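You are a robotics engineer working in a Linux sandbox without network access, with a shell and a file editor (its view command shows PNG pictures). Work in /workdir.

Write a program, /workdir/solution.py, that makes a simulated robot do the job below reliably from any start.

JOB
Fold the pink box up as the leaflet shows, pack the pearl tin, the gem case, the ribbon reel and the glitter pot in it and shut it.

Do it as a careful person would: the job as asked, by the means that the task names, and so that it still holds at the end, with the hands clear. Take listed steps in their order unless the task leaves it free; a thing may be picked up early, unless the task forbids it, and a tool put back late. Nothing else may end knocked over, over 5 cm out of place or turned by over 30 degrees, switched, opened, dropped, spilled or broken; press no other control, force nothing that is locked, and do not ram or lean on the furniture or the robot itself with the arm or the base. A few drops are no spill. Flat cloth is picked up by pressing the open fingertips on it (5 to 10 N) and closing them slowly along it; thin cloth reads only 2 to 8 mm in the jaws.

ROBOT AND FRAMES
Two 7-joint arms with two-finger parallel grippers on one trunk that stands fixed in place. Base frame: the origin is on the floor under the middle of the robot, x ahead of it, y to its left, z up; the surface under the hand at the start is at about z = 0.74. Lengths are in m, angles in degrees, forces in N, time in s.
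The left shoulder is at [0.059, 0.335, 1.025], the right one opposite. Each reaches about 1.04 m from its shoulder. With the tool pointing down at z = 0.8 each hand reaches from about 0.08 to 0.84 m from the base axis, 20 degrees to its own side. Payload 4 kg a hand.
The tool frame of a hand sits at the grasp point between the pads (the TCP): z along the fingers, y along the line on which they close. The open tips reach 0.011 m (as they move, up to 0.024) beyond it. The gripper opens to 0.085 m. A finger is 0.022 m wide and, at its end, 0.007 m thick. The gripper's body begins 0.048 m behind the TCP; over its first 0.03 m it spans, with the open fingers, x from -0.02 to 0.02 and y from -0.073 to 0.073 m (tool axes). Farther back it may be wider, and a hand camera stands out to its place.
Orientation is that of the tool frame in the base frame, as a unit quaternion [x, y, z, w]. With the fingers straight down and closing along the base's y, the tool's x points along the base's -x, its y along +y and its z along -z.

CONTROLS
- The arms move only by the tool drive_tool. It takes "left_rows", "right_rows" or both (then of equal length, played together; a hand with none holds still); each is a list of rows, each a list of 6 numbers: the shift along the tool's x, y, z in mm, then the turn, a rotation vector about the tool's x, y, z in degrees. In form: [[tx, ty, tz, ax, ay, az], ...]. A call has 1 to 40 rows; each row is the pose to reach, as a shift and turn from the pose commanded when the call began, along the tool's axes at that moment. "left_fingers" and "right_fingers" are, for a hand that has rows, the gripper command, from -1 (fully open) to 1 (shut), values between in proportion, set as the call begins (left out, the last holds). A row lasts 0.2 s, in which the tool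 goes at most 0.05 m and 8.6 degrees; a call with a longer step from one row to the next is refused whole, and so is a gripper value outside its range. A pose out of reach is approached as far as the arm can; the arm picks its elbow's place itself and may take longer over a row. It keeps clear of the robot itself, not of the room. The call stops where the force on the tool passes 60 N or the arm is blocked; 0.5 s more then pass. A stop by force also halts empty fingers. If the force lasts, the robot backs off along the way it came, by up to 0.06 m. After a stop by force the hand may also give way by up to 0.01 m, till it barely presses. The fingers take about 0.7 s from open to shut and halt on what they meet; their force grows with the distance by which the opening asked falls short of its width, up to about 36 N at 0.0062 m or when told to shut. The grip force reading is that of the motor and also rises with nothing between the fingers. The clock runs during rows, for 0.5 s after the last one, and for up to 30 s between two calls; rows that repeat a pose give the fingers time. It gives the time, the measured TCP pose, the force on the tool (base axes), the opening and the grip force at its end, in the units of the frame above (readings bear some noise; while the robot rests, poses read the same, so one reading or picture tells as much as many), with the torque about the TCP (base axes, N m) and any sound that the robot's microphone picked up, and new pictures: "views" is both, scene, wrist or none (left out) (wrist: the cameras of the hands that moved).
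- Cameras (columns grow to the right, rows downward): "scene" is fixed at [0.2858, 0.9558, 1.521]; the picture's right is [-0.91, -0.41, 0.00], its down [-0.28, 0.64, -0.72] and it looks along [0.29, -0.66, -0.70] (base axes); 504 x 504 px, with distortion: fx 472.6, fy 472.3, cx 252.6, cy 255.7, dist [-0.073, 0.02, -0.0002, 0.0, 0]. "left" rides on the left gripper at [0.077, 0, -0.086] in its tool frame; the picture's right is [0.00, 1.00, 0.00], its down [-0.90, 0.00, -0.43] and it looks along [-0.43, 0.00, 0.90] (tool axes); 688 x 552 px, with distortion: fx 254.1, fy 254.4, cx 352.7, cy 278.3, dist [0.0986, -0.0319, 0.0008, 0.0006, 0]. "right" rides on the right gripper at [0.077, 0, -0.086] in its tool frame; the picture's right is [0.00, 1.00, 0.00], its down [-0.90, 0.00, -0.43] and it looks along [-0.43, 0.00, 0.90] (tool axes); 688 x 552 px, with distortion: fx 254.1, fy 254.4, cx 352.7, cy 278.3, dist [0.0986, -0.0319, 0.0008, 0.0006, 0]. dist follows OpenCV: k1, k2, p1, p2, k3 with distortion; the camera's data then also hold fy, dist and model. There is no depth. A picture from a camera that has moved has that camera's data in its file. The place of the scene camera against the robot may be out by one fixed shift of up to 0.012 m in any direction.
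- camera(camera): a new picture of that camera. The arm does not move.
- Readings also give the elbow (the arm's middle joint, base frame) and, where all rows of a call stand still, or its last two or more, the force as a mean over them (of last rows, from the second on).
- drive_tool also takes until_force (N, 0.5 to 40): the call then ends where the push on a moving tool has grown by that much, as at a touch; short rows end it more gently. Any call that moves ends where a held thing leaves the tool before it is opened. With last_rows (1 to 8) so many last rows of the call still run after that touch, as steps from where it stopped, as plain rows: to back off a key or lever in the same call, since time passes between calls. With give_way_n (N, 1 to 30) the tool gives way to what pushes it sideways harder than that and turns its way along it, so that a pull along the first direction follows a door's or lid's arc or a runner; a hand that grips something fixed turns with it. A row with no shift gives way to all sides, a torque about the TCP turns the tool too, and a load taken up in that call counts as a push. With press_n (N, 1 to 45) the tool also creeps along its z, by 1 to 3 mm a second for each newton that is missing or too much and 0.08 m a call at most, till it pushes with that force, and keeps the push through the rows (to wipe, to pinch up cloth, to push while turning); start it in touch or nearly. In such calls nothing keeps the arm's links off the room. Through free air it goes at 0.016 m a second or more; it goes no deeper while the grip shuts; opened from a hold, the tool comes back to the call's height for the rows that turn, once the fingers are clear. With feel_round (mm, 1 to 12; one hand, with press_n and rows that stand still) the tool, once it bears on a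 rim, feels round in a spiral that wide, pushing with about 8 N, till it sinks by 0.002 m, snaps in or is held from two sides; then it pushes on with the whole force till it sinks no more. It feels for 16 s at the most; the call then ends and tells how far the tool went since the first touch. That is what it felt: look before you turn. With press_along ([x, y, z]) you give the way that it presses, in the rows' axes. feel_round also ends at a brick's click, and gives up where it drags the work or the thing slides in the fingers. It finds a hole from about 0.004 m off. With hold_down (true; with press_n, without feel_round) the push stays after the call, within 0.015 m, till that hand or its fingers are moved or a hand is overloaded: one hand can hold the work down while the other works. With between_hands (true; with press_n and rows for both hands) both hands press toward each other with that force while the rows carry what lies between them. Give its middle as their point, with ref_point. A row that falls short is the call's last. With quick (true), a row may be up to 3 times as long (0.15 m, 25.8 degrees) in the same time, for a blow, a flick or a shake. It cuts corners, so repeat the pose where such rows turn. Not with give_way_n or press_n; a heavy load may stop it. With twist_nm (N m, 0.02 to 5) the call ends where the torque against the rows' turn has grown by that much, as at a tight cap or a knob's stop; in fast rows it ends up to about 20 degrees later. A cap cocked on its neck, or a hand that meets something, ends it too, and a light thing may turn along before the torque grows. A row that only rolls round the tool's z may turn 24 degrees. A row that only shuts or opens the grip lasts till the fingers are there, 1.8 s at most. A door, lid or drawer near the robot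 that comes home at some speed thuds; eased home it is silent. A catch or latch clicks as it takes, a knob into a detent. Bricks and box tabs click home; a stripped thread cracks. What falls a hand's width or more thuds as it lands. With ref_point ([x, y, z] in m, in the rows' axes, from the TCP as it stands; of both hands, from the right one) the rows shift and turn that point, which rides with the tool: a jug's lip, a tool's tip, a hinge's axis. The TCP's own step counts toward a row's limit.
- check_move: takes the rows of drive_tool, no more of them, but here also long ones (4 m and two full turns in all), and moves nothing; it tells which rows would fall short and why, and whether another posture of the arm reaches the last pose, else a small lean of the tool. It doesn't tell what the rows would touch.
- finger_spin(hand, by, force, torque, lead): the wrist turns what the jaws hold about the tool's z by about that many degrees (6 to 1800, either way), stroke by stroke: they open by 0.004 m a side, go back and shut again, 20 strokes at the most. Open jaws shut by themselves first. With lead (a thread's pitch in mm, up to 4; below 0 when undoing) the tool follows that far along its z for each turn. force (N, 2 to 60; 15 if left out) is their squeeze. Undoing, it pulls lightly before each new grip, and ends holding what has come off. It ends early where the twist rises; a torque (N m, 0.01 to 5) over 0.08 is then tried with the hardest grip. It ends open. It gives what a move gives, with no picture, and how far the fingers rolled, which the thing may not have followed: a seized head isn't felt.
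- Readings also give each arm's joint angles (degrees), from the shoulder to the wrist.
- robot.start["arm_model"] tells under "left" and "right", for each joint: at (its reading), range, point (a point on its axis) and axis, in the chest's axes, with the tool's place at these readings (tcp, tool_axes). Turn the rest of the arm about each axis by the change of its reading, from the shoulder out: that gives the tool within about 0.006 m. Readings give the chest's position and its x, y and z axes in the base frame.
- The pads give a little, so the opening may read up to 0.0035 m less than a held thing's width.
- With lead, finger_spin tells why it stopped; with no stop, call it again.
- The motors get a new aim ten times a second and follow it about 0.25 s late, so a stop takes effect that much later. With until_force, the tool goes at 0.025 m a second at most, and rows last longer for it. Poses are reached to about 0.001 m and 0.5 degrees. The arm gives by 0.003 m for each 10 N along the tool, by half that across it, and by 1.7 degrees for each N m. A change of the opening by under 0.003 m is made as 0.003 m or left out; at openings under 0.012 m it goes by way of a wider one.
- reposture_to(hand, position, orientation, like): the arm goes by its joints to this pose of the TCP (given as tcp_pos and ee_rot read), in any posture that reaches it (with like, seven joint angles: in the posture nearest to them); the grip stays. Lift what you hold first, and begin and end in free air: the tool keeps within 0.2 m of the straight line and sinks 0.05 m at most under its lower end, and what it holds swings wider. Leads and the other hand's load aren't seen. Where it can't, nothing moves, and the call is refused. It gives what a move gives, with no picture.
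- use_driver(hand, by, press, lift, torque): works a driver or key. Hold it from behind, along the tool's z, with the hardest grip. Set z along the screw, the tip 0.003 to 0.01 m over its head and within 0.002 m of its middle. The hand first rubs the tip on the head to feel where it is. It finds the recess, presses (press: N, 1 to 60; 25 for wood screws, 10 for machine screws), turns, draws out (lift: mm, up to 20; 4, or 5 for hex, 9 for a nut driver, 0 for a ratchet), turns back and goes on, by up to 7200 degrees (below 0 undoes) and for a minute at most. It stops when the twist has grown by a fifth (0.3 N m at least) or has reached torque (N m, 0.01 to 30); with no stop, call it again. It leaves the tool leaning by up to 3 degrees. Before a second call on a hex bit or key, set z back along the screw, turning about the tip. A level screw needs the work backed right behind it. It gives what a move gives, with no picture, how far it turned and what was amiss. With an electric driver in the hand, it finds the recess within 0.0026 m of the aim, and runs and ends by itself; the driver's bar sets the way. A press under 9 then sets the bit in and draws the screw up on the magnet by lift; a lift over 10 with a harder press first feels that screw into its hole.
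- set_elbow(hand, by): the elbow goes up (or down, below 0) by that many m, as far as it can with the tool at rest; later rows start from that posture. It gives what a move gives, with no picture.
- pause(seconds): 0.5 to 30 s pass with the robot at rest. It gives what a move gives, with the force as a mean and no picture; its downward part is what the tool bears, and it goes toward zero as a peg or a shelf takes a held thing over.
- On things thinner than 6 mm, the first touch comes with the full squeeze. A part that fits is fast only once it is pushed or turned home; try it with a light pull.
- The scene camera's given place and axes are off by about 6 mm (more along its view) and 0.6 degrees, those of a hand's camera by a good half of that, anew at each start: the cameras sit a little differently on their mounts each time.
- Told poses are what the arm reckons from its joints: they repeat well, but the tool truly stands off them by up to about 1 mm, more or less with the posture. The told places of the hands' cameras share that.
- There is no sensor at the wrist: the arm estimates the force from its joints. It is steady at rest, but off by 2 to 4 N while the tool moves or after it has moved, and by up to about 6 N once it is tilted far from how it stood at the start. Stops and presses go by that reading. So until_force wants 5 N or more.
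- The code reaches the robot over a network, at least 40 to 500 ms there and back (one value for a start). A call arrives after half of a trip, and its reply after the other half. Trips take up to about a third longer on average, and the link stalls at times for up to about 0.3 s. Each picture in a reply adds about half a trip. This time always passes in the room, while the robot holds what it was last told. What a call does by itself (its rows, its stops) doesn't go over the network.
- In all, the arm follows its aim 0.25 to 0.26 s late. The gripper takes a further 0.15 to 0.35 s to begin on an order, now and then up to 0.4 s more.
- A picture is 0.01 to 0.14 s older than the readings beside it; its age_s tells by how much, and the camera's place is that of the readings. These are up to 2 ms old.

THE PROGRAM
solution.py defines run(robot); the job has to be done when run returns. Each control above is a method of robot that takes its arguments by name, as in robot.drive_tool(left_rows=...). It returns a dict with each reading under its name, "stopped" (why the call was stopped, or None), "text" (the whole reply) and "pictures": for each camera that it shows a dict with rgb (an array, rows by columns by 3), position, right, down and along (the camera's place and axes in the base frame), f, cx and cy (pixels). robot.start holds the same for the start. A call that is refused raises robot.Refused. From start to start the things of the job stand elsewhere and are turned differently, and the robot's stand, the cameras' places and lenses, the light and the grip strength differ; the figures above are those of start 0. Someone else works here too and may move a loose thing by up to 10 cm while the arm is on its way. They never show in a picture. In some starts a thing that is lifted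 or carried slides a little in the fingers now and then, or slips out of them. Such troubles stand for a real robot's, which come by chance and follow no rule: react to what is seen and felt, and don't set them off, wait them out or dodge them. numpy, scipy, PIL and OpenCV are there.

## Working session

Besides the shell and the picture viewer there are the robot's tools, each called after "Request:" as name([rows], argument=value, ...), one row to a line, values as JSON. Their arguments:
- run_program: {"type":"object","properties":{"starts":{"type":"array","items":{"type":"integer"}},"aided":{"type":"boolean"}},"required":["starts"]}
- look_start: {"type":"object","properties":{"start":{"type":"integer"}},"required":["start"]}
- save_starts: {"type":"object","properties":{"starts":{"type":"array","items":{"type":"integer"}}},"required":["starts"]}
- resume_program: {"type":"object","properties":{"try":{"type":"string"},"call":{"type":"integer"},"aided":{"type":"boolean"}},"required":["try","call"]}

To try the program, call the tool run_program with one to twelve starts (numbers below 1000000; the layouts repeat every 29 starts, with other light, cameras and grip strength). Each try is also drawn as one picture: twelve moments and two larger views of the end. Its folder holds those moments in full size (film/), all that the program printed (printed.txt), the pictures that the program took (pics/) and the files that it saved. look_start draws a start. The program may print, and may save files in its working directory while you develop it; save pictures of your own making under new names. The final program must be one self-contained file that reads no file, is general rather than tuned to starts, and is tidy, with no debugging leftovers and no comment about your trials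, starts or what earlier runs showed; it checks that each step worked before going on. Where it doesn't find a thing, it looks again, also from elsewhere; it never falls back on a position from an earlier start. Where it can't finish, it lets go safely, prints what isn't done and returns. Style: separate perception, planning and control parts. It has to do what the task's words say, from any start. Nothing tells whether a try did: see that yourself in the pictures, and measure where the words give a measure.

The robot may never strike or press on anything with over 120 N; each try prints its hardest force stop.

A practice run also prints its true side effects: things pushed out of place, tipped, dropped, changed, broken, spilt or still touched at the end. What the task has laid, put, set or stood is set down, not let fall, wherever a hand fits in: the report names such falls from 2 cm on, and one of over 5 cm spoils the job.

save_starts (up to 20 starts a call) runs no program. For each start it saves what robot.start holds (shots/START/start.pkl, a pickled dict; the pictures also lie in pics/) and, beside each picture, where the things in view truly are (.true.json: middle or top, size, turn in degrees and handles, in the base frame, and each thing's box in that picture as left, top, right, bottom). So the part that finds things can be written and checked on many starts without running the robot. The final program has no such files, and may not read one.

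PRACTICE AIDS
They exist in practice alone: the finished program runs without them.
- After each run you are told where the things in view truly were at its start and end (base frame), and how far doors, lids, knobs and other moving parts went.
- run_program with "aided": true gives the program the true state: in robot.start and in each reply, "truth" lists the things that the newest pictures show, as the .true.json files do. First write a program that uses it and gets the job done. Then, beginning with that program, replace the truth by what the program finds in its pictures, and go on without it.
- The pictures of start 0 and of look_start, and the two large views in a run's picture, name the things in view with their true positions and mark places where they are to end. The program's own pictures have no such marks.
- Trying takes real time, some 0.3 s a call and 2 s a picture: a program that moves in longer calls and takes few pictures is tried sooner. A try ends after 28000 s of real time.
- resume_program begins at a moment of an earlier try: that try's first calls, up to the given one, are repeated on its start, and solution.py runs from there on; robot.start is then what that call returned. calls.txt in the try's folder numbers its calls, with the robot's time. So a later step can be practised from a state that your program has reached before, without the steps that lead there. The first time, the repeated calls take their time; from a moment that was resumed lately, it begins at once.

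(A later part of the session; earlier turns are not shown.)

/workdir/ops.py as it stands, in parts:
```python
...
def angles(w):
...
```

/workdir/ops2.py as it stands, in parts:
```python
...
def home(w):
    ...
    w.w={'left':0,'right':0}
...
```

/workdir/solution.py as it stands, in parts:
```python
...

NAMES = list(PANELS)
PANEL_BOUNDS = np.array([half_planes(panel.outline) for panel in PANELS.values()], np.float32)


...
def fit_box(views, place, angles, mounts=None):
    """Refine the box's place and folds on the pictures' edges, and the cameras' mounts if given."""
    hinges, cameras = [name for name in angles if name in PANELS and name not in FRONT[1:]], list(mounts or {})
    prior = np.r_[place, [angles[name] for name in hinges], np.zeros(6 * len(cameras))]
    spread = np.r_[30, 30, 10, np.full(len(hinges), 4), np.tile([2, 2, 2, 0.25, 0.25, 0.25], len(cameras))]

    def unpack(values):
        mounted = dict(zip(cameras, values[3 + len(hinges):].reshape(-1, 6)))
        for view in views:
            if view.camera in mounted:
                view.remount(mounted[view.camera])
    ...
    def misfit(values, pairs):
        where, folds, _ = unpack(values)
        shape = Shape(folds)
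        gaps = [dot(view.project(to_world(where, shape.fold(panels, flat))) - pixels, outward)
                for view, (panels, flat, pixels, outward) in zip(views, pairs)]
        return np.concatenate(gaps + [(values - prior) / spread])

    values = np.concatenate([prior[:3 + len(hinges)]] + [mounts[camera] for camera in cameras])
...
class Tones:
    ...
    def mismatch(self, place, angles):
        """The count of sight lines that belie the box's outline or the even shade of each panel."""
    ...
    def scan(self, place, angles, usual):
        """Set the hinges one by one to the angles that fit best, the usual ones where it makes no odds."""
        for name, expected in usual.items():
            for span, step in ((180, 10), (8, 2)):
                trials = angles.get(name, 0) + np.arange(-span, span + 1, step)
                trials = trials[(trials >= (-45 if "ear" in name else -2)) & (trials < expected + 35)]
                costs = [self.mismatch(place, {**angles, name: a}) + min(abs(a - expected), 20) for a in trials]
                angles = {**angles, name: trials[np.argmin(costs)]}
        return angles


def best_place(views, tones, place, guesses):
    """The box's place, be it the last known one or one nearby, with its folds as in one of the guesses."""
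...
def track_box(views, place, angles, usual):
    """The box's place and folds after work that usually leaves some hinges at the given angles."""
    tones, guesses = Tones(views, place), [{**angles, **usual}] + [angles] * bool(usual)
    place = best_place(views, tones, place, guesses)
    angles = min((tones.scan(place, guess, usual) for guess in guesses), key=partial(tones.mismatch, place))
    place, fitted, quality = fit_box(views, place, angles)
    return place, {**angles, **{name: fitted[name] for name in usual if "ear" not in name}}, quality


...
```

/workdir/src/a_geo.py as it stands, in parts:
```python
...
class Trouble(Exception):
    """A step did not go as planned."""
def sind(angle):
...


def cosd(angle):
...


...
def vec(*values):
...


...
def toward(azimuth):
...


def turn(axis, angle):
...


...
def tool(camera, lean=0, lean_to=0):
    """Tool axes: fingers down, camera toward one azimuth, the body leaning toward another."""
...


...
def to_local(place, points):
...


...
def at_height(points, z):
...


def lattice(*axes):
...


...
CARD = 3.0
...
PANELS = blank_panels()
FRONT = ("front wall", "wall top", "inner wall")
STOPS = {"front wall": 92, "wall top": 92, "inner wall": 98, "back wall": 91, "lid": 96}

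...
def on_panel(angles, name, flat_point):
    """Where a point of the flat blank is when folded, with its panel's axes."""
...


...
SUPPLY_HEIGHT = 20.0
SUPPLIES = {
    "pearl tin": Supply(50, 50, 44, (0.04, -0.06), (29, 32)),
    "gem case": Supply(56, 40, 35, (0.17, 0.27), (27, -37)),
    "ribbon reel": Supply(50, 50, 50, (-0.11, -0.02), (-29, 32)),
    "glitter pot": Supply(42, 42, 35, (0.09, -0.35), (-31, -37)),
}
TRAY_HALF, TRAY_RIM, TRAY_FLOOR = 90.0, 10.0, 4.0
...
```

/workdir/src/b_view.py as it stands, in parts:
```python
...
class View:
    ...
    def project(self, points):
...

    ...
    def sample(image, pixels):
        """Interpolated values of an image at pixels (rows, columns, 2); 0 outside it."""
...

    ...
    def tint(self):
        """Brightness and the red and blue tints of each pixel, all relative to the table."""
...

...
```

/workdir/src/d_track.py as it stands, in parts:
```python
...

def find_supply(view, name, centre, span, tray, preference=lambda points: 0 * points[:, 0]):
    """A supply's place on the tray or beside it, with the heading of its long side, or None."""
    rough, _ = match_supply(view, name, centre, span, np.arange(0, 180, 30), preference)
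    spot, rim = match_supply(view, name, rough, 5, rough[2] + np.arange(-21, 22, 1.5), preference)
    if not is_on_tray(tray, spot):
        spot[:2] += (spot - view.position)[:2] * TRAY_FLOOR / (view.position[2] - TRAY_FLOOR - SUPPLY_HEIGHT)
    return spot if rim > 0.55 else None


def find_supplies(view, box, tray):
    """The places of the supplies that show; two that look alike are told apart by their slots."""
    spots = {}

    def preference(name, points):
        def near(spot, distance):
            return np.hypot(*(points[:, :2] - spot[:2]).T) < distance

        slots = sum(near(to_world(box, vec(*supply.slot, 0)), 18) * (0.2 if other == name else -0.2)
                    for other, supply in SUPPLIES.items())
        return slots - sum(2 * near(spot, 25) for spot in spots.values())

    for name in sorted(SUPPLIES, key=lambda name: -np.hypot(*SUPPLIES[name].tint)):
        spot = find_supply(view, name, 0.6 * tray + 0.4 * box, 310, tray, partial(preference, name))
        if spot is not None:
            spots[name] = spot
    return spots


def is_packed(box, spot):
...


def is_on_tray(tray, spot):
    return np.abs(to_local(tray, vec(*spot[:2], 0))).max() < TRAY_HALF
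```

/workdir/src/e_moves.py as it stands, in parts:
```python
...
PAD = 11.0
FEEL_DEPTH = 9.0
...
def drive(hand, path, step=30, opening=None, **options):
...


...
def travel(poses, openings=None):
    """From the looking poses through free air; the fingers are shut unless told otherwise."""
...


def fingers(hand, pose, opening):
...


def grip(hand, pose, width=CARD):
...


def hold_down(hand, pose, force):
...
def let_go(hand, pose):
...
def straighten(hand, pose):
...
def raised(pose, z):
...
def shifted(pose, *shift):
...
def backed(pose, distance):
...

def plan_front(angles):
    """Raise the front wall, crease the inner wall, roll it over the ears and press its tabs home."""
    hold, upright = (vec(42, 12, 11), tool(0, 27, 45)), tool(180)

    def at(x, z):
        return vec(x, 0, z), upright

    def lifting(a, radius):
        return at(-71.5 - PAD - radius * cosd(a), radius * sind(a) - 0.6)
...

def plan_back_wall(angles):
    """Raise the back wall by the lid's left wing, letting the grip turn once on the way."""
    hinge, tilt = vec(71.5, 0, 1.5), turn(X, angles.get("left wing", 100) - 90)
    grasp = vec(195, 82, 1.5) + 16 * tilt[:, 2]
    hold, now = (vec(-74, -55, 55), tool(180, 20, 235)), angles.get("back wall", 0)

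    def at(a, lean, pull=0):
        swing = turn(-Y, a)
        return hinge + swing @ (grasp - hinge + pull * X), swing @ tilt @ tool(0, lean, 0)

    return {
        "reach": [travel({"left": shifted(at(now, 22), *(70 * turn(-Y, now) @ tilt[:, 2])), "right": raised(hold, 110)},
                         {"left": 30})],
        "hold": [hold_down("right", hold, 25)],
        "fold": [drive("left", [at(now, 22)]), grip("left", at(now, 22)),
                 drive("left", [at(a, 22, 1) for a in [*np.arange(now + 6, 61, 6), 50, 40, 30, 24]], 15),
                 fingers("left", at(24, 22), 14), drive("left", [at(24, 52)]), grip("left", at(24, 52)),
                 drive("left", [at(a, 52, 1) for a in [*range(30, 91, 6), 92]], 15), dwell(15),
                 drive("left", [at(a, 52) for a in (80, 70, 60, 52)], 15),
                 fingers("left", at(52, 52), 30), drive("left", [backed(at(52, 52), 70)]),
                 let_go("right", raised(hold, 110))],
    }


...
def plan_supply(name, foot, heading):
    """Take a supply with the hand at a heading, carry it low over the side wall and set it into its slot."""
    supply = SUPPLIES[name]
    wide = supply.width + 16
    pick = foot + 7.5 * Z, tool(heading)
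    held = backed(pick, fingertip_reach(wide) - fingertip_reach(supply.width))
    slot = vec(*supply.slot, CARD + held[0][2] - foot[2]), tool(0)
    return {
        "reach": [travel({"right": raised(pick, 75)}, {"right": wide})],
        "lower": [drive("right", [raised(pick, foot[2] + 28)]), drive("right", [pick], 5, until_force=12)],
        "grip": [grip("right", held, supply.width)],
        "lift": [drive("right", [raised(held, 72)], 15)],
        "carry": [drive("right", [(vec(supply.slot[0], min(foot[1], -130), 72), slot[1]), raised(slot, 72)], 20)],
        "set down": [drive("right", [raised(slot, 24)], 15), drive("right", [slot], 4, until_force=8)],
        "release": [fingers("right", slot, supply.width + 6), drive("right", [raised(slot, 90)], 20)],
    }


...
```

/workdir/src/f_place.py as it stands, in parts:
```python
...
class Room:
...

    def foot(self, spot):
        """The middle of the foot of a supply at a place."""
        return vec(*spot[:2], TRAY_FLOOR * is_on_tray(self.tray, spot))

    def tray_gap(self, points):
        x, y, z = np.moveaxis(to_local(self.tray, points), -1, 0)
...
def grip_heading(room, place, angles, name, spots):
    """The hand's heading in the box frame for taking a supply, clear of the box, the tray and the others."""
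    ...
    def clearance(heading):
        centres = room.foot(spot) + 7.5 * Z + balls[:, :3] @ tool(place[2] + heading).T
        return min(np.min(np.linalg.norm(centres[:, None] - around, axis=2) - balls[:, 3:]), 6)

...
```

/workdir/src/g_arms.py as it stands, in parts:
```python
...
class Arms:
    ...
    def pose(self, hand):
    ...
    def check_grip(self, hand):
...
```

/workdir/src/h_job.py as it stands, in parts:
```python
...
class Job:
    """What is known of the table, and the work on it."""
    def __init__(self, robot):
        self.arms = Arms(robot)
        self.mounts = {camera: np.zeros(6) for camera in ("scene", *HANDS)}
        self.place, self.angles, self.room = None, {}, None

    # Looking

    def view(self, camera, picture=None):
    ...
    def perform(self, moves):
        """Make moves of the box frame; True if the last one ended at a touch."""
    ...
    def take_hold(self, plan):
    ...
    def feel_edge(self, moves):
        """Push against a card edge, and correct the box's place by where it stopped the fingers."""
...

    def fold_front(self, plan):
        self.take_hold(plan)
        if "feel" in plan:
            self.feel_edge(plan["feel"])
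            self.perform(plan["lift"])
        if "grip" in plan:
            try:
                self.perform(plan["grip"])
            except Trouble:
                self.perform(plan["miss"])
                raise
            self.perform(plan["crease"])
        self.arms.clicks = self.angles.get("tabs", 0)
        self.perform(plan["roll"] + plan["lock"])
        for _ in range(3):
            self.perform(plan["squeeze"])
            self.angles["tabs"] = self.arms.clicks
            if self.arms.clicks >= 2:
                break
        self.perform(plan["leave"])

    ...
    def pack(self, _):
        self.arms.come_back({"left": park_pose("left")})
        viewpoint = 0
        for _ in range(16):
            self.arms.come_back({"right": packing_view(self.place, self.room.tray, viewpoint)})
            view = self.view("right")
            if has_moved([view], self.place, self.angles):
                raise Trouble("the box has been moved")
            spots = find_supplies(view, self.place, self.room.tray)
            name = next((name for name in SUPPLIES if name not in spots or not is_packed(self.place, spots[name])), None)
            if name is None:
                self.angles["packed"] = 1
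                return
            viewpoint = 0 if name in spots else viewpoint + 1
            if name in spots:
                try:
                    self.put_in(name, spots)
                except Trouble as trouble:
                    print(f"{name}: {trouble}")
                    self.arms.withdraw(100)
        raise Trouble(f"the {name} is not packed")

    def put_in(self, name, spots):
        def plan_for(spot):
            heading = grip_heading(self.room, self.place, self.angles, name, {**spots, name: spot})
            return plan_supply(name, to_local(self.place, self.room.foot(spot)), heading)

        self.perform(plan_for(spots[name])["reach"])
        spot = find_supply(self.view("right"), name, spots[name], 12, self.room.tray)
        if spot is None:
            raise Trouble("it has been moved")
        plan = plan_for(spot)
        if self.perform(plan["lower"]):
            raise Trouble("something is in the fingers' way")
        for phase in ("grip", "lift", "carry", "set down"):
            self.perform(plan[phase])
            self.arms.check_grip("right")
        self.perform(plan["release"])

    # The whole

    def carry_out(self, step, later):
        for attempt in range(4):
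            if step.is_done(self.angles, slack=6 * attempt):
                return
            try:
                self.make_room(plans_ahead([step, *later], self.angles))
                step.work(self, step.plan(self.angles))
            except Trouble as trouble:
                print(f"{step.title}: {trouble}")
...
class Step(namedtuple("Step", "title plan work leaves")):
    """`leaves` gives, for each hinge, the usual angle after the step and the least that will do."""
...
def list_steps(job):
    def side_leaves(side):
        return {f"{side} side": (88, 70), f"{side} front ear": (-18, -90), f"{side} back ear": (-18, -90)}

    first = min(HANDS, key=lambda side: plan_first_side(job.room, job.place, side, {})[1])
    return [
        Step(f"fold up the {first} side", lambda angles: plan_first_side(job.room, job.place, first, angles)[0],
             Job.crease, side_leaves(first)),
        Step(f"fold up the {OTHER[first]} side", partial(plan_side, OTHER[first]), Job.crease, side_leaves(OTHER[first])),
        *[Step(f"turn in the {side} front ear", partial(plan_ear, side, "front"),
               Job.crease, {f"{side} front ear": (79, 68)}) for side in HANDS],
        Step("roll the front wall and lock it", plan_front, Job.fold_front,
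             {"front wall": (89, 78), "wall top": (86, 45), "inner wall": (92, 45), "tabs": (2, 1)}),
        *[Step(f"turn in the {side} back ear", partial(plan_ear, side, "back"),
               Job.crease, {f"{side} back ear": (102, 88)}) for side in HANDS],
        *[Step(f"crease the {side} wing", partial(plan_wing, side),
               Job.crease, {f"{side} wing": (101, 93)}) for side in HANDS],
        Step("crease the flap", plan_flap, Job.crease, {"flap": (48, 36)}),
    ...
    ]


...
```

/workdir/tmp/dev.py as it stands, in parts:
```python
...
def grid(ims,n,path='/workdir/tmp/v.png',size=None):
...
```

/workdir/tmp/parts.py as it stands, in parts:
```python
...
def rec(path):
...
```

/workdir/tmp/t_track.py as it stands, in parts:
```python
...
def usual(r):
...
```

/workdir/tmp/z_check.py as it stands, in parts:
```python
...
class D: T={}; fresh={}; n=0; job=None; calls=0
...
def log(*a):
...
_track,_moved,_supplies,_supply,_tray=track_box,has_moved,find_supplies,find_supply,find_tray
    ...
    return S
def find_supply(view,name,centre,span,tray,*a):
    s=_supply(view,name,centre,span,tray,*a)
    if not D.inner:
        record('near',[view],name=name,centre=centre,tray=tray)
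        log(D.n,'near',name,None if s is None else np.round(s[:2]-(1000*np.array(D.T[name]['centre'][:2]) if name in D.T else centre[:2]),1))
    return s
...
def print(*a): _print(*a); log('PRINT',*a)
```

```bash
cd /workdir; python3 - <<'E'
s=open('src/c_find.py').read()
s=s.replace('''    angles = min((tones.scan(place, guess, usual) for guess in guesses), key=partial(tones.mismatch, place))
    place, fitted, quality = fit_box(views, place, angles)
    return place, {**angles, **{name: fitted[name] for name in usual if "ear" not in name}}, quality
''','''    fits = []
    for guess in guesses:
        scanned = tones.scan(place, guess, usual)
        where, fitted, quality = fit_box(views, place, scanned)
        fits.append((tones.mismatch(where, fitted) / (quality + 0.01), where,
                     {**scanned, **{name: fitted[name] for name in usual if "ear" not in name}}, quality))
    return min(fits, key=lambda fit: fit[0])[1:]
''')
s=s.replace('''        return np.concatenate(gaps + [(values - prior) / spread])
''','''        overbent = [10 * max(folds[name] - STOPS.get(name, 180), 0) for name in hinges]
        return np.concatenate(gaps + [(values - prior) / spread, overbent])
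''')
open('src/c_find.py','w').write(s)

s=open('src/e_moves.py').read()
a=s.index('def plan_front(angles):'); b=s.index('def plan_back_wall(angles):')
s=s[:a]+'''FLOOR_HOLD = (vec(42, 12, 11), tool(0, 27, 45))


def plan_inner_wall(angles):
    """Lift the front wall off the table, take the inner wall by its edge and crease it."""
    def at(x, z):
        return vec(x, 0, z), tool(180)

    def lifting(a, radius):
        return at(-71.5 - PAD - radius * cosd(a), radius * sind(a) - 0.6)

    def gripping(*folds):
        tip, axes = on_panel(dict(zip(FRONT, folds)), "inner wall", (-141.2, 18, 0))
        return tip, axes @ turn(Z, 25) @ np.column_stack([Y, Z, X])

    scoop, aside = backed(gripping(45, 0, 0), 13), (vec(-210, 0, 90), tool(90))
    flat = angles.get("front wall", 0) <= 10
    plan = {"reach": [travel({"left": raised(FLOOR_HOLD, 100), "right": at(-195, 100) if flat else aside})],
            "hold": [hold_down("left", FLOOR_HOLD, 35)]}
    if flat:
        plan["feel"] = [drive("right", [at(-194, 15), at(-194, 7)]),
                        drive("right", [at(-192, -0.6), at(-182.5 + FEEL_DEPTH, -0.6)], 4)]
        plan["lift"] = [drive("right", [lifting(a, 93) for a in (4, 9, 14, 19)]
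                              + [lifting(12, 94), lifting(5, 96), at(-186, 6), at(-190, 5), at(-190, -0.6)]
                              + [lifting(0, 93)] * 2 + [lifting(a, 94) for a in range(5, 61, 5)], 10),
                        drive("right", [at(-156, 70), at(-186, 40), at(-206, 40)], 15),
                        straighten("right", aside)]
    plan["grip"] = [drive("right", [shifted(scoop, *shift) for shift in
                                    ((-40, 0, 10), (-35, 0, -6), (-10, 0, -6), (0, 0, 0))], 20, opening=85),
                    grip("right", gripping(45, 0, 0))]
    plan["miss"] = [fingers("right", gripping(45, 0, 0), 60), drive("right", [backed(gripping(45, 0, 0), 60), aside])]
    plan["crease"] = [drive("right", [gripping(*folds) for folds in
                                      ((35, 10, 20), (20, 18, 55), (6, 22, 97), (25, 15, 65), (50, 10, 50))], 10),
                      fingers("right", gripping(50, 10, 50), 40),
                      drive("right", [backed(gripping(50, 10, 50), 55)], 20),
                      straighten("right", (vec(-150, 5, 125), tool(90))),
                      let_go("left", raised(FLOOR_HOLD, 100))]
    return plan


def plan_roll(angles):
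    """Raise the front wall, roll the inner wall over the ears and press its tabs home."""
    def astride(x, z, tilt):
        """Open fingers, tilted back over the wall, with the leading fingertip at x, z."""
        along, down = vec(cosd(tilt), 0, sind(tilt)), vec(sind(tilt), 0, -cosd(tilt))
        return vec(x, 5, z) - 18 * along - PAD * sind(20) * down, turn(-Y, tilt) @ tool(90, 20, 270)

    def behind(a):
        x, _, z = on_panel(dict(zip(FRONT, (a, 2, 60))), "inner wall", (-150.2, 0, -1.5))[0]
        return astride(x, z, 48)

    rolling = [(-54, 68, 46), (-53, 60, 38), (-53, 52, 35), (-53, 44, 32), (-54, 36, 28), (-57, 28, 18),
               (-61, 22, 8), (-64, 17, 0)]
    over, pinch, ridge = astride(-136, 122, 20), astride(-50.2, 20, 0), (vec(-67, 60, 66), tool(90, 35, 90))
    return {
        "reach": [travel({"left": raised(FLOOR_HOLD, 100), "right": over})],
        "hold": [hold_down("left", FLOOR_HOLD, 35)],
        "roll": [drive("right", [over, astride(-163, 54, 48)], opening=36),
                 drive("right", [behind(a) for a in (20, 35, 50, 65, 78)], 10),
                 drive("right", [astride(*via) for via in rolling], 4),
                 fingers("right", pinch, 0)],
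        "lock": [let_go("left", raised(FLOOR_HOLD, 100)), drive("left", [raised(ridge, 95)]),
                 hold_down("left", ridge, 35)],
        "squeeze": [fingers("right", pinch, 22), fingers("right", pinch, 0)],
        "leave": [fingers("right", raised(pinch, 24), 40), drive("right", [raised(pinch, 110)]),
                  let_go("left", raised(ridge, 110)), straighten("right", shifted(pinch, 0, -40, 120))],
    }


'''+s[b:]
open('src/e_moves.py','w').write(s)

s=open('src/h_job.py').read()
a=s.index('    def fold_front(self, plan):'); b=s.index('        self.arms.clicks = self.angles.get("tabs", 0)')
s=s[:a]+'''    def crease_inner_wall(self, plan):
        self.take_hold(plan)
        if "feel" in plan:
            self.feel_edge(plan["feel"])
            self.perform(plan["lift"])
        try:
            self.perform(plan["grip"])
        except Trouble:
            self.perform(plan["miss"])
            raise
        self.perform(plan["crease"])

    def roll_front(self, plan):
        self.take_hold(plan)
'''+s[b:]
s=s.replace('''        Step("roll the front wall and lock it", plan_front, Job.fold_front,
''','''        Step("crease the inner wall", plan_inner_wall, Job.crease_inner_wall,
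             {"front wall": (21, 8), "inner wall": (49, 28)}),
        Step("roll the front wall and lock it", plan_roll, Job.roll_front,
''')
open('src/h_job.py','w').write(s)
E
export OMP_NUM_THREADS=1; (python3 tmp/t_multi.py lid '061*' '06[2-4]*' > tmp/o1.txt &  python3 tmp/t_multi.py 'inner wall' '059_start7' '062*' > tmp/o2.txt; wait); cat tmp/o1.txt tmp/o2.txt; cat tmp/t_sup.py
```

```text
061_start29/rec045 [ 0.5 -0.3 -0.5] q0.82 BW 89/88 LID 93/93 FLAP 87/87 5.5s
061_start33/rec049 [ 0.9  1.  -0.2] q0.81 BW 89/88 LID 92/93 FLAP 87/88 5.3s
061_start35/rec045 [ 0.9 -1.2  0.2] q0.81 BW 89/89 LID 92/93 FLAP 43/88<<< 4.7s
061_start37/rec047 [1.5 0.7 0.5] q0.71 BW 88/89 LID 90/89 FLAP -1/82<<< 5.0s
062_start30/rec052 [ 1.  -0.  -0.3] q0.56 BW 50/50 LID 40/40 FLAP 72/70 5.3s
062_start30/rec053 [ 1.4  2.4 -0.5] q0.50 BW 54/50 LID 36/40 FLAP 76/70 4.9s
062_start30/rec054 [ 1.   1.2 -0.7] q0.57 BW 53/50 LID 37/40 FLAP 78/70<<< 4.6s
062_start30/rec056 [ 0.8 -0.4 -0.8] q0.58 BW 88/88 LID 6/94<<< FLAP 86/85 5.6s
062_start30/rec057 [-0.9 -0.3 -0.5] q0.76 BW 86/88 LID 96/94 FLAP 86/85 4.2s
062_start32/rec045 [ 0.3  0.8 -0.4] q0.84 BW 89/89 LID 92/92 FLAP 39/88<<< 5.2s
062_start37/rec047 [ 1.4 -0.1  0.1] q0.72 BW 87/88 LID 94/94 FLAP 86/86 5.2s
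062_start39/rec047 [ 0.5 -1.1  0.1] q0.82 BW 89/88 LID 93/93 FLAP 86/88 5.0s
062_start40/rec047 [ 0.2 -1.1 -0.3] q0.82 BW 89/88 LID 92/93 FLAP 86/87 4.1s
062_start41/rec050 [ 0.3  1.  -0.5] q0.77 BW 89/88 LID 92/94 FLAP 38/86<<< 4.5s
063_start30/rec002 [ 1.6 -0.3 -0.3] q0.75 BW 88/89 LID 93/93 FLAP 86/87 4.0s
064_start30/rec002 [ 0.9 -0.1  0. ] q0.74 BW 87/88 LID 94/94 FLAP 86/86 3.6s
059_start7/rec017 [-1.5  0.7 -0. ] q0.79 FW 20/21 WT 10/1<<< IW 45/49 5.6s
059_start7/rec019 [-1.5  0.6 -0.1] q0.80 FW 20/21 WT 2/1 IW 54/49 5.4s
059_start7/rec021 [-0.6  0.7 -0.1] q0.79 FW 20/21 WT 7/1 IW 49/49 5.4s
059_start7/rec023 [-0.3  0.6 -0. ] q0.79 FW 20/21 WT -0/1 IW 56/49 5.5s
062_start30/rec014 [ 0.8 -0.1  0.1] q0.69 FW 91/89 WT 89/90 IW 86/90 4.6s
062_start32/rec014 [-0.  -0.5 -0.3] q0.70 FW 89/89 WT 91/88 IW 78/91<<< 4.9s
062_start37/rec016 [ 0.8 -1.3  0.7] q0.72 FW 94/89 WT 30/85<<< IW 0/94<<< 4.6s
062_start39/rec016 [-0.  -0.5  0.3] q0.79 FW 93/89 WT 32/83<<< IW 0/96<<< 4.6s
062_start40/rec014 [ 0.2 -0.2 -0.1] q0.84 FW 48/52 WT 69/41<<< IW 46/73<<< 4.8s
062_start40/rec016 [ 0.8 -0.9  0. ] q0.73 FW 89/89 WT 92/86 IW 88/93 4.4s
062_start41/rec014 [-0.2  0.8 -0.4] q0.83 FW 51/52 WT 32/45<<< IW 90/72<<< 4.8s
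062_start41/rec016 [0.5 0.  0.1] q0.68 FW 90/89 WT 84/90 IW 90/89 4.7s
exec(open('/workdir/tmp/parts.py').read())
import time
for f in sorted(glob.glob(sys.argv[1]+"/rec*_supply.pkl")):
    r=rec(f); v=r['V'][0]; out=f[9:-11]; t0=time.time()
    S=find_supplies(v,r['tp'],r['tray'])
    for n in SUPPLIES:
        t=r['T'][n]; c=1000*np.array(t['centre'])-TABLE
        out+=f" | {n[:3]} "+(f"{np.round(S[n][:2]-c[:2],1)}"+(f" {(S[n][2]-t['yaw']+90)%180-90:.0f}" if 'gem' in n else '') if n in S else 'NONE')
    print(out,'%.1f'%(time.time()-t0),flush=True)
```

```bash
cd /workdir; OMP_NUM_THREADS=1 python3 - <<'E'
exec(open('/workdir/tmp/parts.py').read())
ims=[]
for d in sorted(glob.glob('runs/06[12]_*')):
    fs=sorted(glob.glob(d+'/rec*_supply.pkl'))
    if not fs: continue
    r=rec(fs[0]); v=r['V'][0]; row=[]; out=d[5:]
    for n in ('pearl tin','ribbon reel'):
        c=1000*np.array(r['T'][n]['centre'][:2]); cells=np.arange(-40,40,.5)
        px=v.project(at_height(lattice(c[0]-cells,c[1]-cells),24)).reshape(len(cells),len(cells),2)
        row.append(np.clip(v.sample(v.rgb,px),0,255).astype(np.uint8))
        l,red,blue=(v.sample(i,px) for i in v.tint()); rad=np.hypot(*lattice(cells,cells).T).reshape(l.shape)
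        out+=' | '+' '.join('%.2f/%.2f'%(np.median(l[m]),np.median(red[m])) for m in ((rad<18),(rad>22.5)&(rad<24.5)))
    print(out); ims.append(np.hstack(row))
grid(ims,4)
E
```

```text
061_start29 | 1.86/0.03 0.93/0.03 | 1.85/-0.12 1.75/0.01
061_start33 | 1.08/0.07 0.64/0.06 | 1.63/-0.09 1.45/-0.02
061_start35 | 1.43/0.04 0.85/0.05 | 1.80/-0.12 1.78/-0.02
061_start37 | 1.64/0.02 0.81/0.03 | 1.63/-0.09 1.53/-0.00
062_start30 | 1.63/-0.03 0.90/0.04 | 1.63/-0.03 1.61/-0.03
062_start32 | 1.87/0.03 0.98/0.06 | 1.77/-0.12 1.73/0.01
062_start37 | 1.67/0.02 0.79/0.04 | 1.63/-0.09 1.57/0.00
062_start39 | 1.35/0.06 0.70/0.05 | 0.86/-0.08 0.74/0.06
062_start40 | 1.62/0.06 0.86/0.05 | 1.42/-0.11 1.37/0.03
062_start41 | 2.22/0.02 1.02/0.04 | 1.79/-0.12 1.71/0.02
```

View /workdir/tmp/v.png

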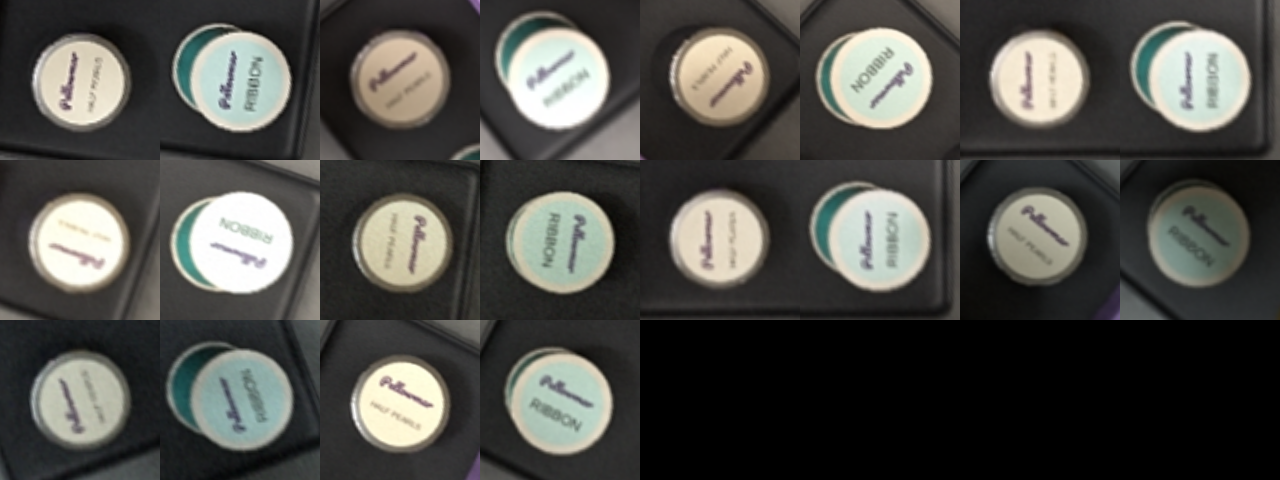

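```bash
cd /workdir; python3 - <<'E'
s=open('src/c_find.py').read()
s=s.replace('''NAMES = list(PANELS)
''','''NAMES = list(PANELS)
MEASURED = [name for name in NAMES[1:] if name not in FRONT[1:]]
''')
s=s.replace("[name for name in angles if name in PANELS and name not in FRONT[1:]]","[name for name in angles if name in MEASURED]")
a=s.index('        for name, expected in usual.items():'); b=s.index('        return angles\n\n\ndef best_place')
s=s[:a]+'''        for name in (name for name in MEASURED if name in usual):
            for span, step in ((28, 7), (4, 2)):
                trials = np.clip(angles[name] + np.arange(-span, span + 1, step),
                                 -45 if "ear" in name else 0, STOPS.get(name, 180))
                costs = [self.mismatch(place, {**angles, name: a}) + min(abs(a - usual[name]), 20) for a in trials]
                angles = {**angles, name: trials[np.argmin(costs)]}
'''+s[b:]
s=s.replace("Set the hinges one by one to the angles that fit best, the usual ones where it makes no odds.","Set the hinges one by one to the nearby angles that fit best, the usual ones where it makes no odds.")
open('src/c_find.py','w').write(s)
s=open('src/a_geo.py').read()
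s=s.replace('STOPS = {"front wall": 92, "wall top": 92, "inner wall": 98, "back wall": 91, "lid": 96}','STOPS = {"front wall": 92, "back wall": 91, "lid": 96}')
open('src/a_geo.py','w').write(s)
s=open('src/d_track.py').read()
s=s.replace('''def find_supplies(view, box, tray):
    """The places of the supplies that show; two that look alike are told apart by their slots."""''','''def rim_lightness(view, spot):
    """How light the rim of a round top is beside its label."""
    rings = [[vec(*spot[:2], TRAY_FLOOR + SUPPLY_HEIGHT) + radius * toward(azimuth) for azimuth in range(0, 360, 10)]
             for radius in (23.5, 19)]
    rim, label = np.median(view.sample(view.rgb[..., 1], view.project(np.array(rings))), 1)
    return rim / (label + 1)


def find_supplies(view, box, tray):
    """The places of the supplies that show; the two that look alike are told apart by their slots or rims."""''')
s=s.replace('''            spots[name] = spot
    return spots
''','''            spots[name] = spot
    alike = [name for name in ("pearl tin", "ribbon reel") if name in spots and not is_packed(box, spots[name])]
    return {**spots, **dict(zip(alike, sorted((spots[name] for name in alike), key=partial(rim_lightness, view))))}
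''')
open('src/d_track.py','w').write(s)
s=open('src/h_job.py').read()
s=s.replace('"wall top": (86, 45), "inner wall": (92, 45), "tabs"','"wall top": (86, 0), "inner wall": (92, 0), "tabs"')
open('src/h_job.py','w').write(s)
E
export OMP_NUM_THREADS=1; (python3 tmp/t_multi.py lid '06[2-4]*' > tmp/o1.txt; python3 tmp/t_sup.py runs/062_start30 >> tmp/o1.txt; python3 tmp/t_multi.py 'inner wall' '061_start3[03]' '062*' >> tmp/o1.txt ) &  python3 tmp/t_track.py 062_start39 > tmp/o2.txt; wait; cat tmp/o1.txt; cut -c1-210 tmp/o2.txt
```

```text
062_start30/rec052 [ 1.1  0.2 -0.3] q0.58 BW 54/50 LID 35/40 FLAP 81/70<<< 3.6s
062_start30/rec053 [ 1.4  2.4 -0.5] q0.50 BW 54/50 LID 36/40 FLAP 76/70 3.8s
062_start30/rec054 [ 1.4  1.4 -0.6] q0.58 BW 54/50 LID 36/40 FLAP 83/70<<< 2.7s
062_start30/rec056 [ 1.   0.  -0.5] q0.72 BW 87/88 LID 94/94 FLAP 86/85 3.8s
062_start30/rec057 [-0.9 -0.3 -0.5] q0.76 BW 86/88 LID 96/94 FLAP 85/85 4.2s
062_start32/rec045 [ 0.3  0.8 -0.4] q0.84 BW 89/89 LID 93/92 FLAP 86/88 4.8s
062_start37/rec047 [ 1.4 -0.1  0.1] q0.72 BW 87/88 LID 94/94 FLAP 86/86 4.9s
062_start39/rec047 [ 0.5 -1.1  0.1] q0.82 BW 88/88 LID 93/93 FLAP 86/88 4.7s
062_start40/rec047 [ 0.3 -1.1 -0.3] q0.82 BW 89/88 LID 92/93 FLAP 86/87 4.8s
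062_start41/rec050 [ 0.1  0.7 -0.6] q0.78 BW 89/88 LID 93/94 FLAP 86/86 4.7s
063_start30/rec002 [ 1.6 -0.3 -0.3] q0.75 BW 88/89 LID 93/93 FLAP 86/87 4.6s
064_start30/rec002 [ 0.9 -0.1  0. ] q0.74 BW 87/88 LID 94/94 FLAP 86/86 4.8s
start30/rec034 | pea [-2.4  0.2] | gem [-0.4  0.2] -0 | rib [-0.4 -1.8] | gli [-1.4  1.2] 2.3
start30/rec037 | pea [-75.  347.3] | gem [-0.8  0. ] -0 | rib [  72.2 -344. ] | gli [-0.8  1. ] 2.1
start30/rec040 | pea [-74.  347.3] | gem [-1.8  2.2] -0 | rib [  72.2 -344. ] | gli [-1.8  1. ] 2.2
start30/rec043 | pea [-137.   370.3] | gem [-1.8  1.2] -0 | rib [ 134.2 -369. ] | gli [-1.8  1. ] 2.2
start30/rec046 | pea [56.  22.3] | gem [-1.8  1.2] -0 | rib [-58.9 -18. ] | gli [-0.8  1. ] 2.1
start30/rec049 | pea [56.  22.3] | gem [-1.8  1.2] -0 | rib [-58.9 -19. ] | gli [-0.6  1. ] 2.1
061_start30/rec012 [ 0.4  0.1 -0.5] q0.80 FW 1/0 WT 0/2 IW 0/-1 3.1s
061_start30/rec014 [ 1.2  0.2 -0.5] q0.79 FW 1/0 WT 0/2 IW 0/-1 2.9s
061_start30/rec016 [ 0.9 -0.1  0.1] q0.76 FW 3/0 WT -2/5 IW 2/-1 3.0s
061_start30/rec018 [ 1.   0.4 -0.1] q0.77 FW 3/0 WT -2/5 IW 2/-1 3.0s
061_start33/rec014 [ 0.2  0.7 -0.4] q0.72 FW 24/52<<< WT 86/45<<< IW 92/71<<< 2.8s
061_start33/rec016 [ 1.3  0.8 -0. ] q0.64 FW 87/89 WT 86/83 IW 92/96 2.7s
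062_start30/rec014 [ 0.7 -0.1  0.1] q0.67 FW 89/89 WT 86/90 IW 92/90 2.7s
062_start32/rec014 [-0.2 -0.5 -0.3] q0.71 FW 90/89 WT 86/88 IW 92/91 2.6s
062_start37/rec016 [ 0.8 -1.1  0.6] q0.70 FW 91/89 WT 86/85 IW 92/94 2.6s
062_start39/rec016 [ 0.2 -0.6  0.3] q0.73 FW 91/89 WT 86/83 IW 92/96 2.5s
062_start40/rec014 [ 0.  -0.5 -0. ] q0.71 FW 24/52<<< WT 86/41<<< IW 92/73<<< 2.8s
062_start40/rec016 [ 0.8 -0.9  0. ] q0.71 FW 90/89 WT 86/86 IW 92/93 2.7s
062_start41/rec014 [-1.   0.2 -0.3] q0.71 FW 30/52<<< WT 86/45<<< IW 92/72<<< 2.7s
062_start41/rec016 [0.5 0.  0.1] q0.69 FW 90/89 WT 86/90 IW 92/89 2.7s
002  | pos [ 0.5 -1.1  0.5] q0.97  0.5s
004  | pos [ 0.6 -0.5  0.8] q0.93 LS 89/88 LFE -16/-17 LBE -18/-17 | neg [ 0.4 -1.1  0.5] q0.97 LS -0/0 LFE 0/-0 LBE 0/0 3.4s
006  | pos [ 0.2 -1.1  0.3] q0.81 RS 88/87 RFE -11/-12 RBE -7/-12 | neg [ 0.6 -0.5  0.8] q0.93 RS -0/0 RFE 0/0 RBE -2/0 2.5s
008  | pos [ 0.2 -0.6  0.8] q0.83  0.7s
010  | pos [ 0.5 -0.9  0.5] q0.80 LFE 75/73 | neg [ 0.2 -0.6  0.8] q0.83 LFE -2/-17<<< 2.8s
012  | pos [ 0.1 -0.3  0.4] q0.78  0.8s
014  | pos [ 0.6 -0.5  0.4] q0.77 RFE 79/77 | neg [ 0.1 -0.3  0.4] q0.78 RFE -14/-12 2.5s
016  | pos [ 0.2 -0.6  0.3] q0.73 FW 91/89 WT 86/83 IW 92/96 | neg [ 0.5 -0.5  0.4] q0.77 FW -1/-0 WT 0/0 IW 0/-0 2.5s
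018  | pos [ 0.5 -1.3  0.6] q0.71 LBE 102/100 | neg [ 0.3 -0.6  0.3] q0.73 LBE -15/-17 3.0s
020  | pos [-0.2 -0.4  0.5] q0.69 RBE 102/103 | neg [ 0.5 -1.3  0.6] q0.71 RBE -10/-12 2.9s
022  | pos [ 0.5 -0.8  0.6] q0.69  0.9s
024  | pos [ 0.4 -0.7  0.5] q0.68 LW 101/101 | neg [ 0.6 -0.8  0.6] q0.69 LW -1/0 3.4s
026  | pos [-0.5 -0.9  0.5] q0.63 RW 100/101 | neg [ 0.4 -0.7  0.6] q0.68 RW -1/0 3.5s
028  | pos [ 0.1 -1.   0.5] q0.65 FLAP 46/49 | neg [-0.5 -0.9  0.5] q0.63 FLAP 0/0 3.4s
030  | pos [ 0.5 -0.8  0.5] q0.61 BW 40/39 | neg [ 0.  -1.   0.5] q0.65 BW 0/-0 3.4s
045  | pos [ 0.4 -0.7  0.5] q0.63  1.1s
047  | pos [ 0.5 -1.1  0.1] q0.82 BW 88/88 LID 93/93 FLAP 86/88 | neg [ 0.2 -0.7  0.6] q0.63 BW 38/39 LID 2/0 FLAP 47/49 5.0s
```

```bash
cd /workdir; python3 - <<'E'
s=open('src/d_track.py').read()
s=s.replace('''def find_supply(view, name, centre, span, tray, preference=lambda points: 0 * points[:, 0]):
    """A supply's place on the tray or beside it, with the heading of its long side, or None."""''','''def find_supply(view, name, centre, span, box, tray, preference=lambda points: 0 * points[:, 0]):
    """A supply's place, with the heading of its long side, or None."""''')
s=s.replace('''    if not is_on_tray(tray, spot):
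        spot[:2] += (spot - view.position)[:2] * TRAY_FLOOR / (view.position[2] - TRAY_FLOOR - SUPPLY_HEIGHT)
''','''    lower = TRAY_FLOOR - foot_of(box, tray, spot)[2]
    spot[:2] += (spot - view.position)[:2] * lower / (view.position[2] - TRAY_FLOOR - SUPPLY_HEIGHT)
''')
s=s.replace("310, tray, partial","310, box, tray, partial")
s=s.replace('''def is_on_tray(tray, spot):
    return np.abs(to_local(tray, vec(*spot[:2], 0))).max() < TRAY_HALF
''','''def foot_of(box, tray, spot):
    """The middle of the foot of a supply that stands on the tray, in the box or on the table."""
    on_tray = np.abs(to_local(tray, vec(*spot[:2], 0))).max() < TRAY_HALF
    return vec(*spot[:2], TRAY_FLOOR if on_tray else CARD * is_packed(box, spot))
''')
open('src/d_track.py','w').write(s)
s=open('src/f_place.py').read()
s=s.replace('''    def foot(self, spot):
        """The middle of the foot of a supply at a place."""
        return vec(*spot[:2], TRAY_FLOOR * is_on_tray(self.tray, spot))

''','')
s=s.replace("centres = room.foot(spot) + 7.5","centres = foot_of(place, room.tray, spot) + 7.5")
open('src/f_place.py','w').write(s)
s=open('src/e_moves.py').read()
s=s.replace('[drive("right", [raised(slot, 24)], 15), drive','[drive("right", [raised(slot, 34)], 15), drive')
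open('src/e_moves.py','w').write(s)
s=open('src/h_job.py').read()
s=s.replace('''        self.place, self.angles, self.room = None, {}, None
''','''        self.place, self.angles, self.room = None, {}, None
        self.unsettled = None
''')
s=s.replace('''            name = next((name for name in SUPPLIES if name not in spots or not is_packed(self.place, spots[name])), None)
            if name is None:
                self.angles["packed"] = 1
                return
''','''            left = [name for name in SUPPLIES if name not in spots or not is_packed(self.place, spots[name])]
            name = self.unsettled or next(iter(left), None)
            if name is None:
                self.angles["packed"] = 1
                return
''')
a=s.index('    def put_in(self, name, spots):'); b=s.index('    # The whole')
s=s[:a]+'''    def put_in(self, name, spots):
        """Pack one supply. It is unsettled from the lift on, so that it is taken up again if it slips out."""
        box, tray, self.unsettled = self.place, self.room.tray, None

        def plan_for(spot):
            heading = grip_heading(self.room, box, self.angles, name, {**spots, name: spot})
            return plan_supply(name, to_local(box, foot_of(box, tray, spot)), heading)

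        self.perform(plan_for(spots[name])["reach"])
        spot = find_supply(self.view("right"), name, spots[name], 12, box, tray)
        if spot is None:
            raise Trouble("it has been moved")
        plan = plan_for(spot)
        if self.perform(plan["lower"]):
            raise Trouble("something is in the fingers' way")
        self.perform(plan["grip"])
        held = find_supply(self.view("right"), name, spot, 30, box, tray)
        if held is not None and np.linalg.norm(held[:2] - spot[:2]) > 9:
            raise Trouble("it is held off its middle")
        self.unsettled = name
        for phase in ("lift", "carry", "set down"):
            self.perform(plan[phase])
            self.arms.check_grip("right")
        self.perform(plan["release"])
        self.unsettled = None

'''+s[b:]
open('src/h_job.py','w').write(s)
s=open('tmp/z_check.py').read()
s=s.replace('''def find_supply(view,name,centre,span,tray,*a):
    s=_supply(view,name,centre,span,tray,*a)''','''def find_supply(view,name,centre,span,box,tray,*a):
    s=_supply(view,name,centre,span,box,tray,*a)''').replace("name=name,centre=centre,tray=tray)","name=name,centre=centre,tray=tray,box=box,span=span)").replace("log(D.n,'near',name,","log(D.n,'near',span,name,")
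open('tmp/z_check.py','w').write(s)
open('tmp/z_drop.py','w').write('''
_put,_perf=Job.put_in,Job.perform
def put_in(self,name,spots):
    if not hasattr(D,'rng'):
        D.rng=np.random.default_rng(int(1e7*abs(self.room.tray[0]))%99991); D.victim=list(SUPPLIES)[D.rng.integers(4)]; D.part=D.rng.uniform(0.3,2)
    D.name=name; _put(self,name,spots)
def perform(self,moves):
    if getattr(D,'name',0)==getattr(D,'victim',1) and len(moves)==1 and self.unsettled and len(moves[0].paths.get('right',[]))==2:
        D.victim=None; a,b=moves[0].paths['right']; now=to_local(self.place,self.arms.pose('right')[0])
        p=now+(a[0]-now)*D.part if D.part<1 else a[0]+(b[0]-a[0])*(D.part-1)
        _perf(self,[drive('right',[(p,b[1])],20),fingers('right',(p,b[1]),70)]); log('DROP',D.name,np.round(p))
        raise Trouble('dropped on purpose')
    return _perf(self,moves)
Job.put_in,Job.perform=put_in,perform
''')
E
python3 build.py tmp/z_check.py tmp/z_drop.py; cat tmp/mock.py | head -60
```

```text
1782 lines
import sys,os,pickle,time
os.makedirs('/tmp/mock',exist_ok=True); os.chdir('/tmp/mock')
import glob
exec(compile(''.join(open(f).read() for f in sorted(glob.glob('/workdir/src/[a-y]_*.py'))),'job','exec'))
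s=int(sys.argv[1]); L=pickle.load(open('/workdir/tmp/layouts.pkl','rb'))[s]
class R:
    class Refused(Exception): pass
    def __init__(s_):
        s_.start=pickle.load(open(f'/workdir/shots/{s}/start.pkl','rb')); s_.r=dict(s_.start); s_.n=0
    def done(s_,dt):
        s_.r['time']+=dt; s_.n+=1; return {**s_.r,'text':'','stopped':None}
    def setp(s_,h,p,A):
        s_.r[h+'_tcp_pos']=p; s_.r[h+'_ee_rot']=Rotation.from_matrix(A).as_quat()
        j,e,w=arm_posture(h,1000*p-TABLE+24*A[:,2],A); old=s_.r[h+'_joint angles'][6]; j[6]=old+wrap(j[6]-old)
        if abs(j[6])>174 or j[3]>145 or j[5]>117 or np.linalg.norm(w-SHOULDER*[1,SIGN[h],1])>734: print('  LIMIT',h,np.round(j),round(s_.r['time']))
        s_.r[h+'_joint angles']=j; s_.r[h+'_elbow']=(e+TABLE)/1000
    def drive_tool(s_,**a):
        for h in HANDS:
            rows=a.get(h+'_rows')
            if rows is None: continue
            n=len(rows); assert 1<=n<=40
            p=np.array(s_.r[h+'_tcp_pos']); A=Rotation.from_quat(s_.r[h+'_ee_rot']).as_matrix(); prev=(p,A)
            for row in rows:
                now=(p+A@row[:3]/1000,A@Rotation.from_rotvec(row[3:],degrees=True).as_matrix())
                assert np.linalg.norm(now[0]-prev[0])<=.05 and angle_between(now[1],prev[1])<=(24 if not any(row[:5]) else 8.6),row
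                prev=now; s_.setp(h,*now)
            if h+'_fingers' in a: assert -1<=a[h+'_fingers']<=1; s_.r[h+'_grip_width']=(1-a[h+'_fingers'])*.0425
        return s_.done(.2*n+.8)
    def camera(s_,camera): return s_.done(.3)
    def pause(s_,seconds): return s_.done(seconds)
    def reposture_to(s_,**a): print('repost'); return s_.done(4)
def survey(self):
    for poses in survey_poses(L['box']): self.arms.travel({hand: [pose] for hand, pose in poses.items()}, dict.fromkeys(HANDS, 0))
    self.place=L['box'].copy(); self.room=Room(L['tray'],L['easel'],L['edge'])
Job.survey=survey; Job.view=lambda s,c:None
Arms.check_grip=lambda *a:None
_ff=Job.perform
def perf(self,m): self.arms.clicks=2; return _ff(self,m)
Job.perform=perf
def feel(self,moves): self.perform(moves); return 'left',X
Job.feel_edge=feel; Arms.force=lambda s,h:vec(9,0,0)
_w=Arms.width; Arms.width=lambda s,h:max(_w(s,h),3)
def track_box(views,place,angles,usual):
    print(round(robot.r['time']),np.round(place),list(usual)); return place,{**angles,**usual},0.9
has_moved=lambda v,p,a:False
seen={'n':0}
def find_supplies(view,box,tray):
    seen['n']+=1
    return {n:vec(*(to_world(box,vec(*S.slot,0)) if i<seen['n']-1 else to_world(tray,vec(*np.sign(S.slot)*42,0)))[:2],tray[2]) for i,(n,S) in enumerate(SUPPLIES.items())}
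find_supply=lambda view,name,centre,span,tray:centre
_g=grip_heading
def grip_heading(*a): h=_g(*a); print('heading',a[3],round(h)); return h
robot=R(); run(robot); print(robot.n,'calls',robot.r['time'])
```

```bash
cd /workdir; sed -i 's/^find_supply=lambda view,name,centre,span,tray:centre/find_supply=lambda view,name,centre,*a:centre/' tmp/mock.py; OMP_NUM_THREADS=1 python3 tmp/mock.py 9 2>&1 | tail -32
```

```text
13 [382. 194.  -4.] []
55 [382. 194.  -4.] ['left side', 'left front ear', 'left back ear']
94 [382. 194.  -4.] ['right side', 'right front ear', 'right back ear']
118 [517. 119.  -4.] []
139 [517. 119.  -4.] ['left front ear']
159 [517. 119.  -4.] ['right front ear']
206 [517. 119.  -4.] ['front wall', 'inner wall']
247 [517. 119.  -4.] ['front wall', 'wall top', 'inner wall']
281 [517. 119.  -4.] ['left back ear']
314 [517. 119.  -4.] ['right back ear']
336 [397. 134.   1.] []
368 [397. 134.   1.] ['left wing']
399 [397. 134.   1.] ['right wing']
425 [397. 134.   1.] ['flap']
481 [397. 134.   1.] ['back wall']
heading pearl tin 0
heading pearl tin 0
heading gem case -28
heading gem case -28
heading ribbon reel 0
heading ribbon reel 0
heading glitter pot 0
heading glitter pot 0
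581 [397. 134.   1.] []
642 [397. 134.   1.] ['back wall', 'lid', 'flap']
298 calls 641.8000000000002
```

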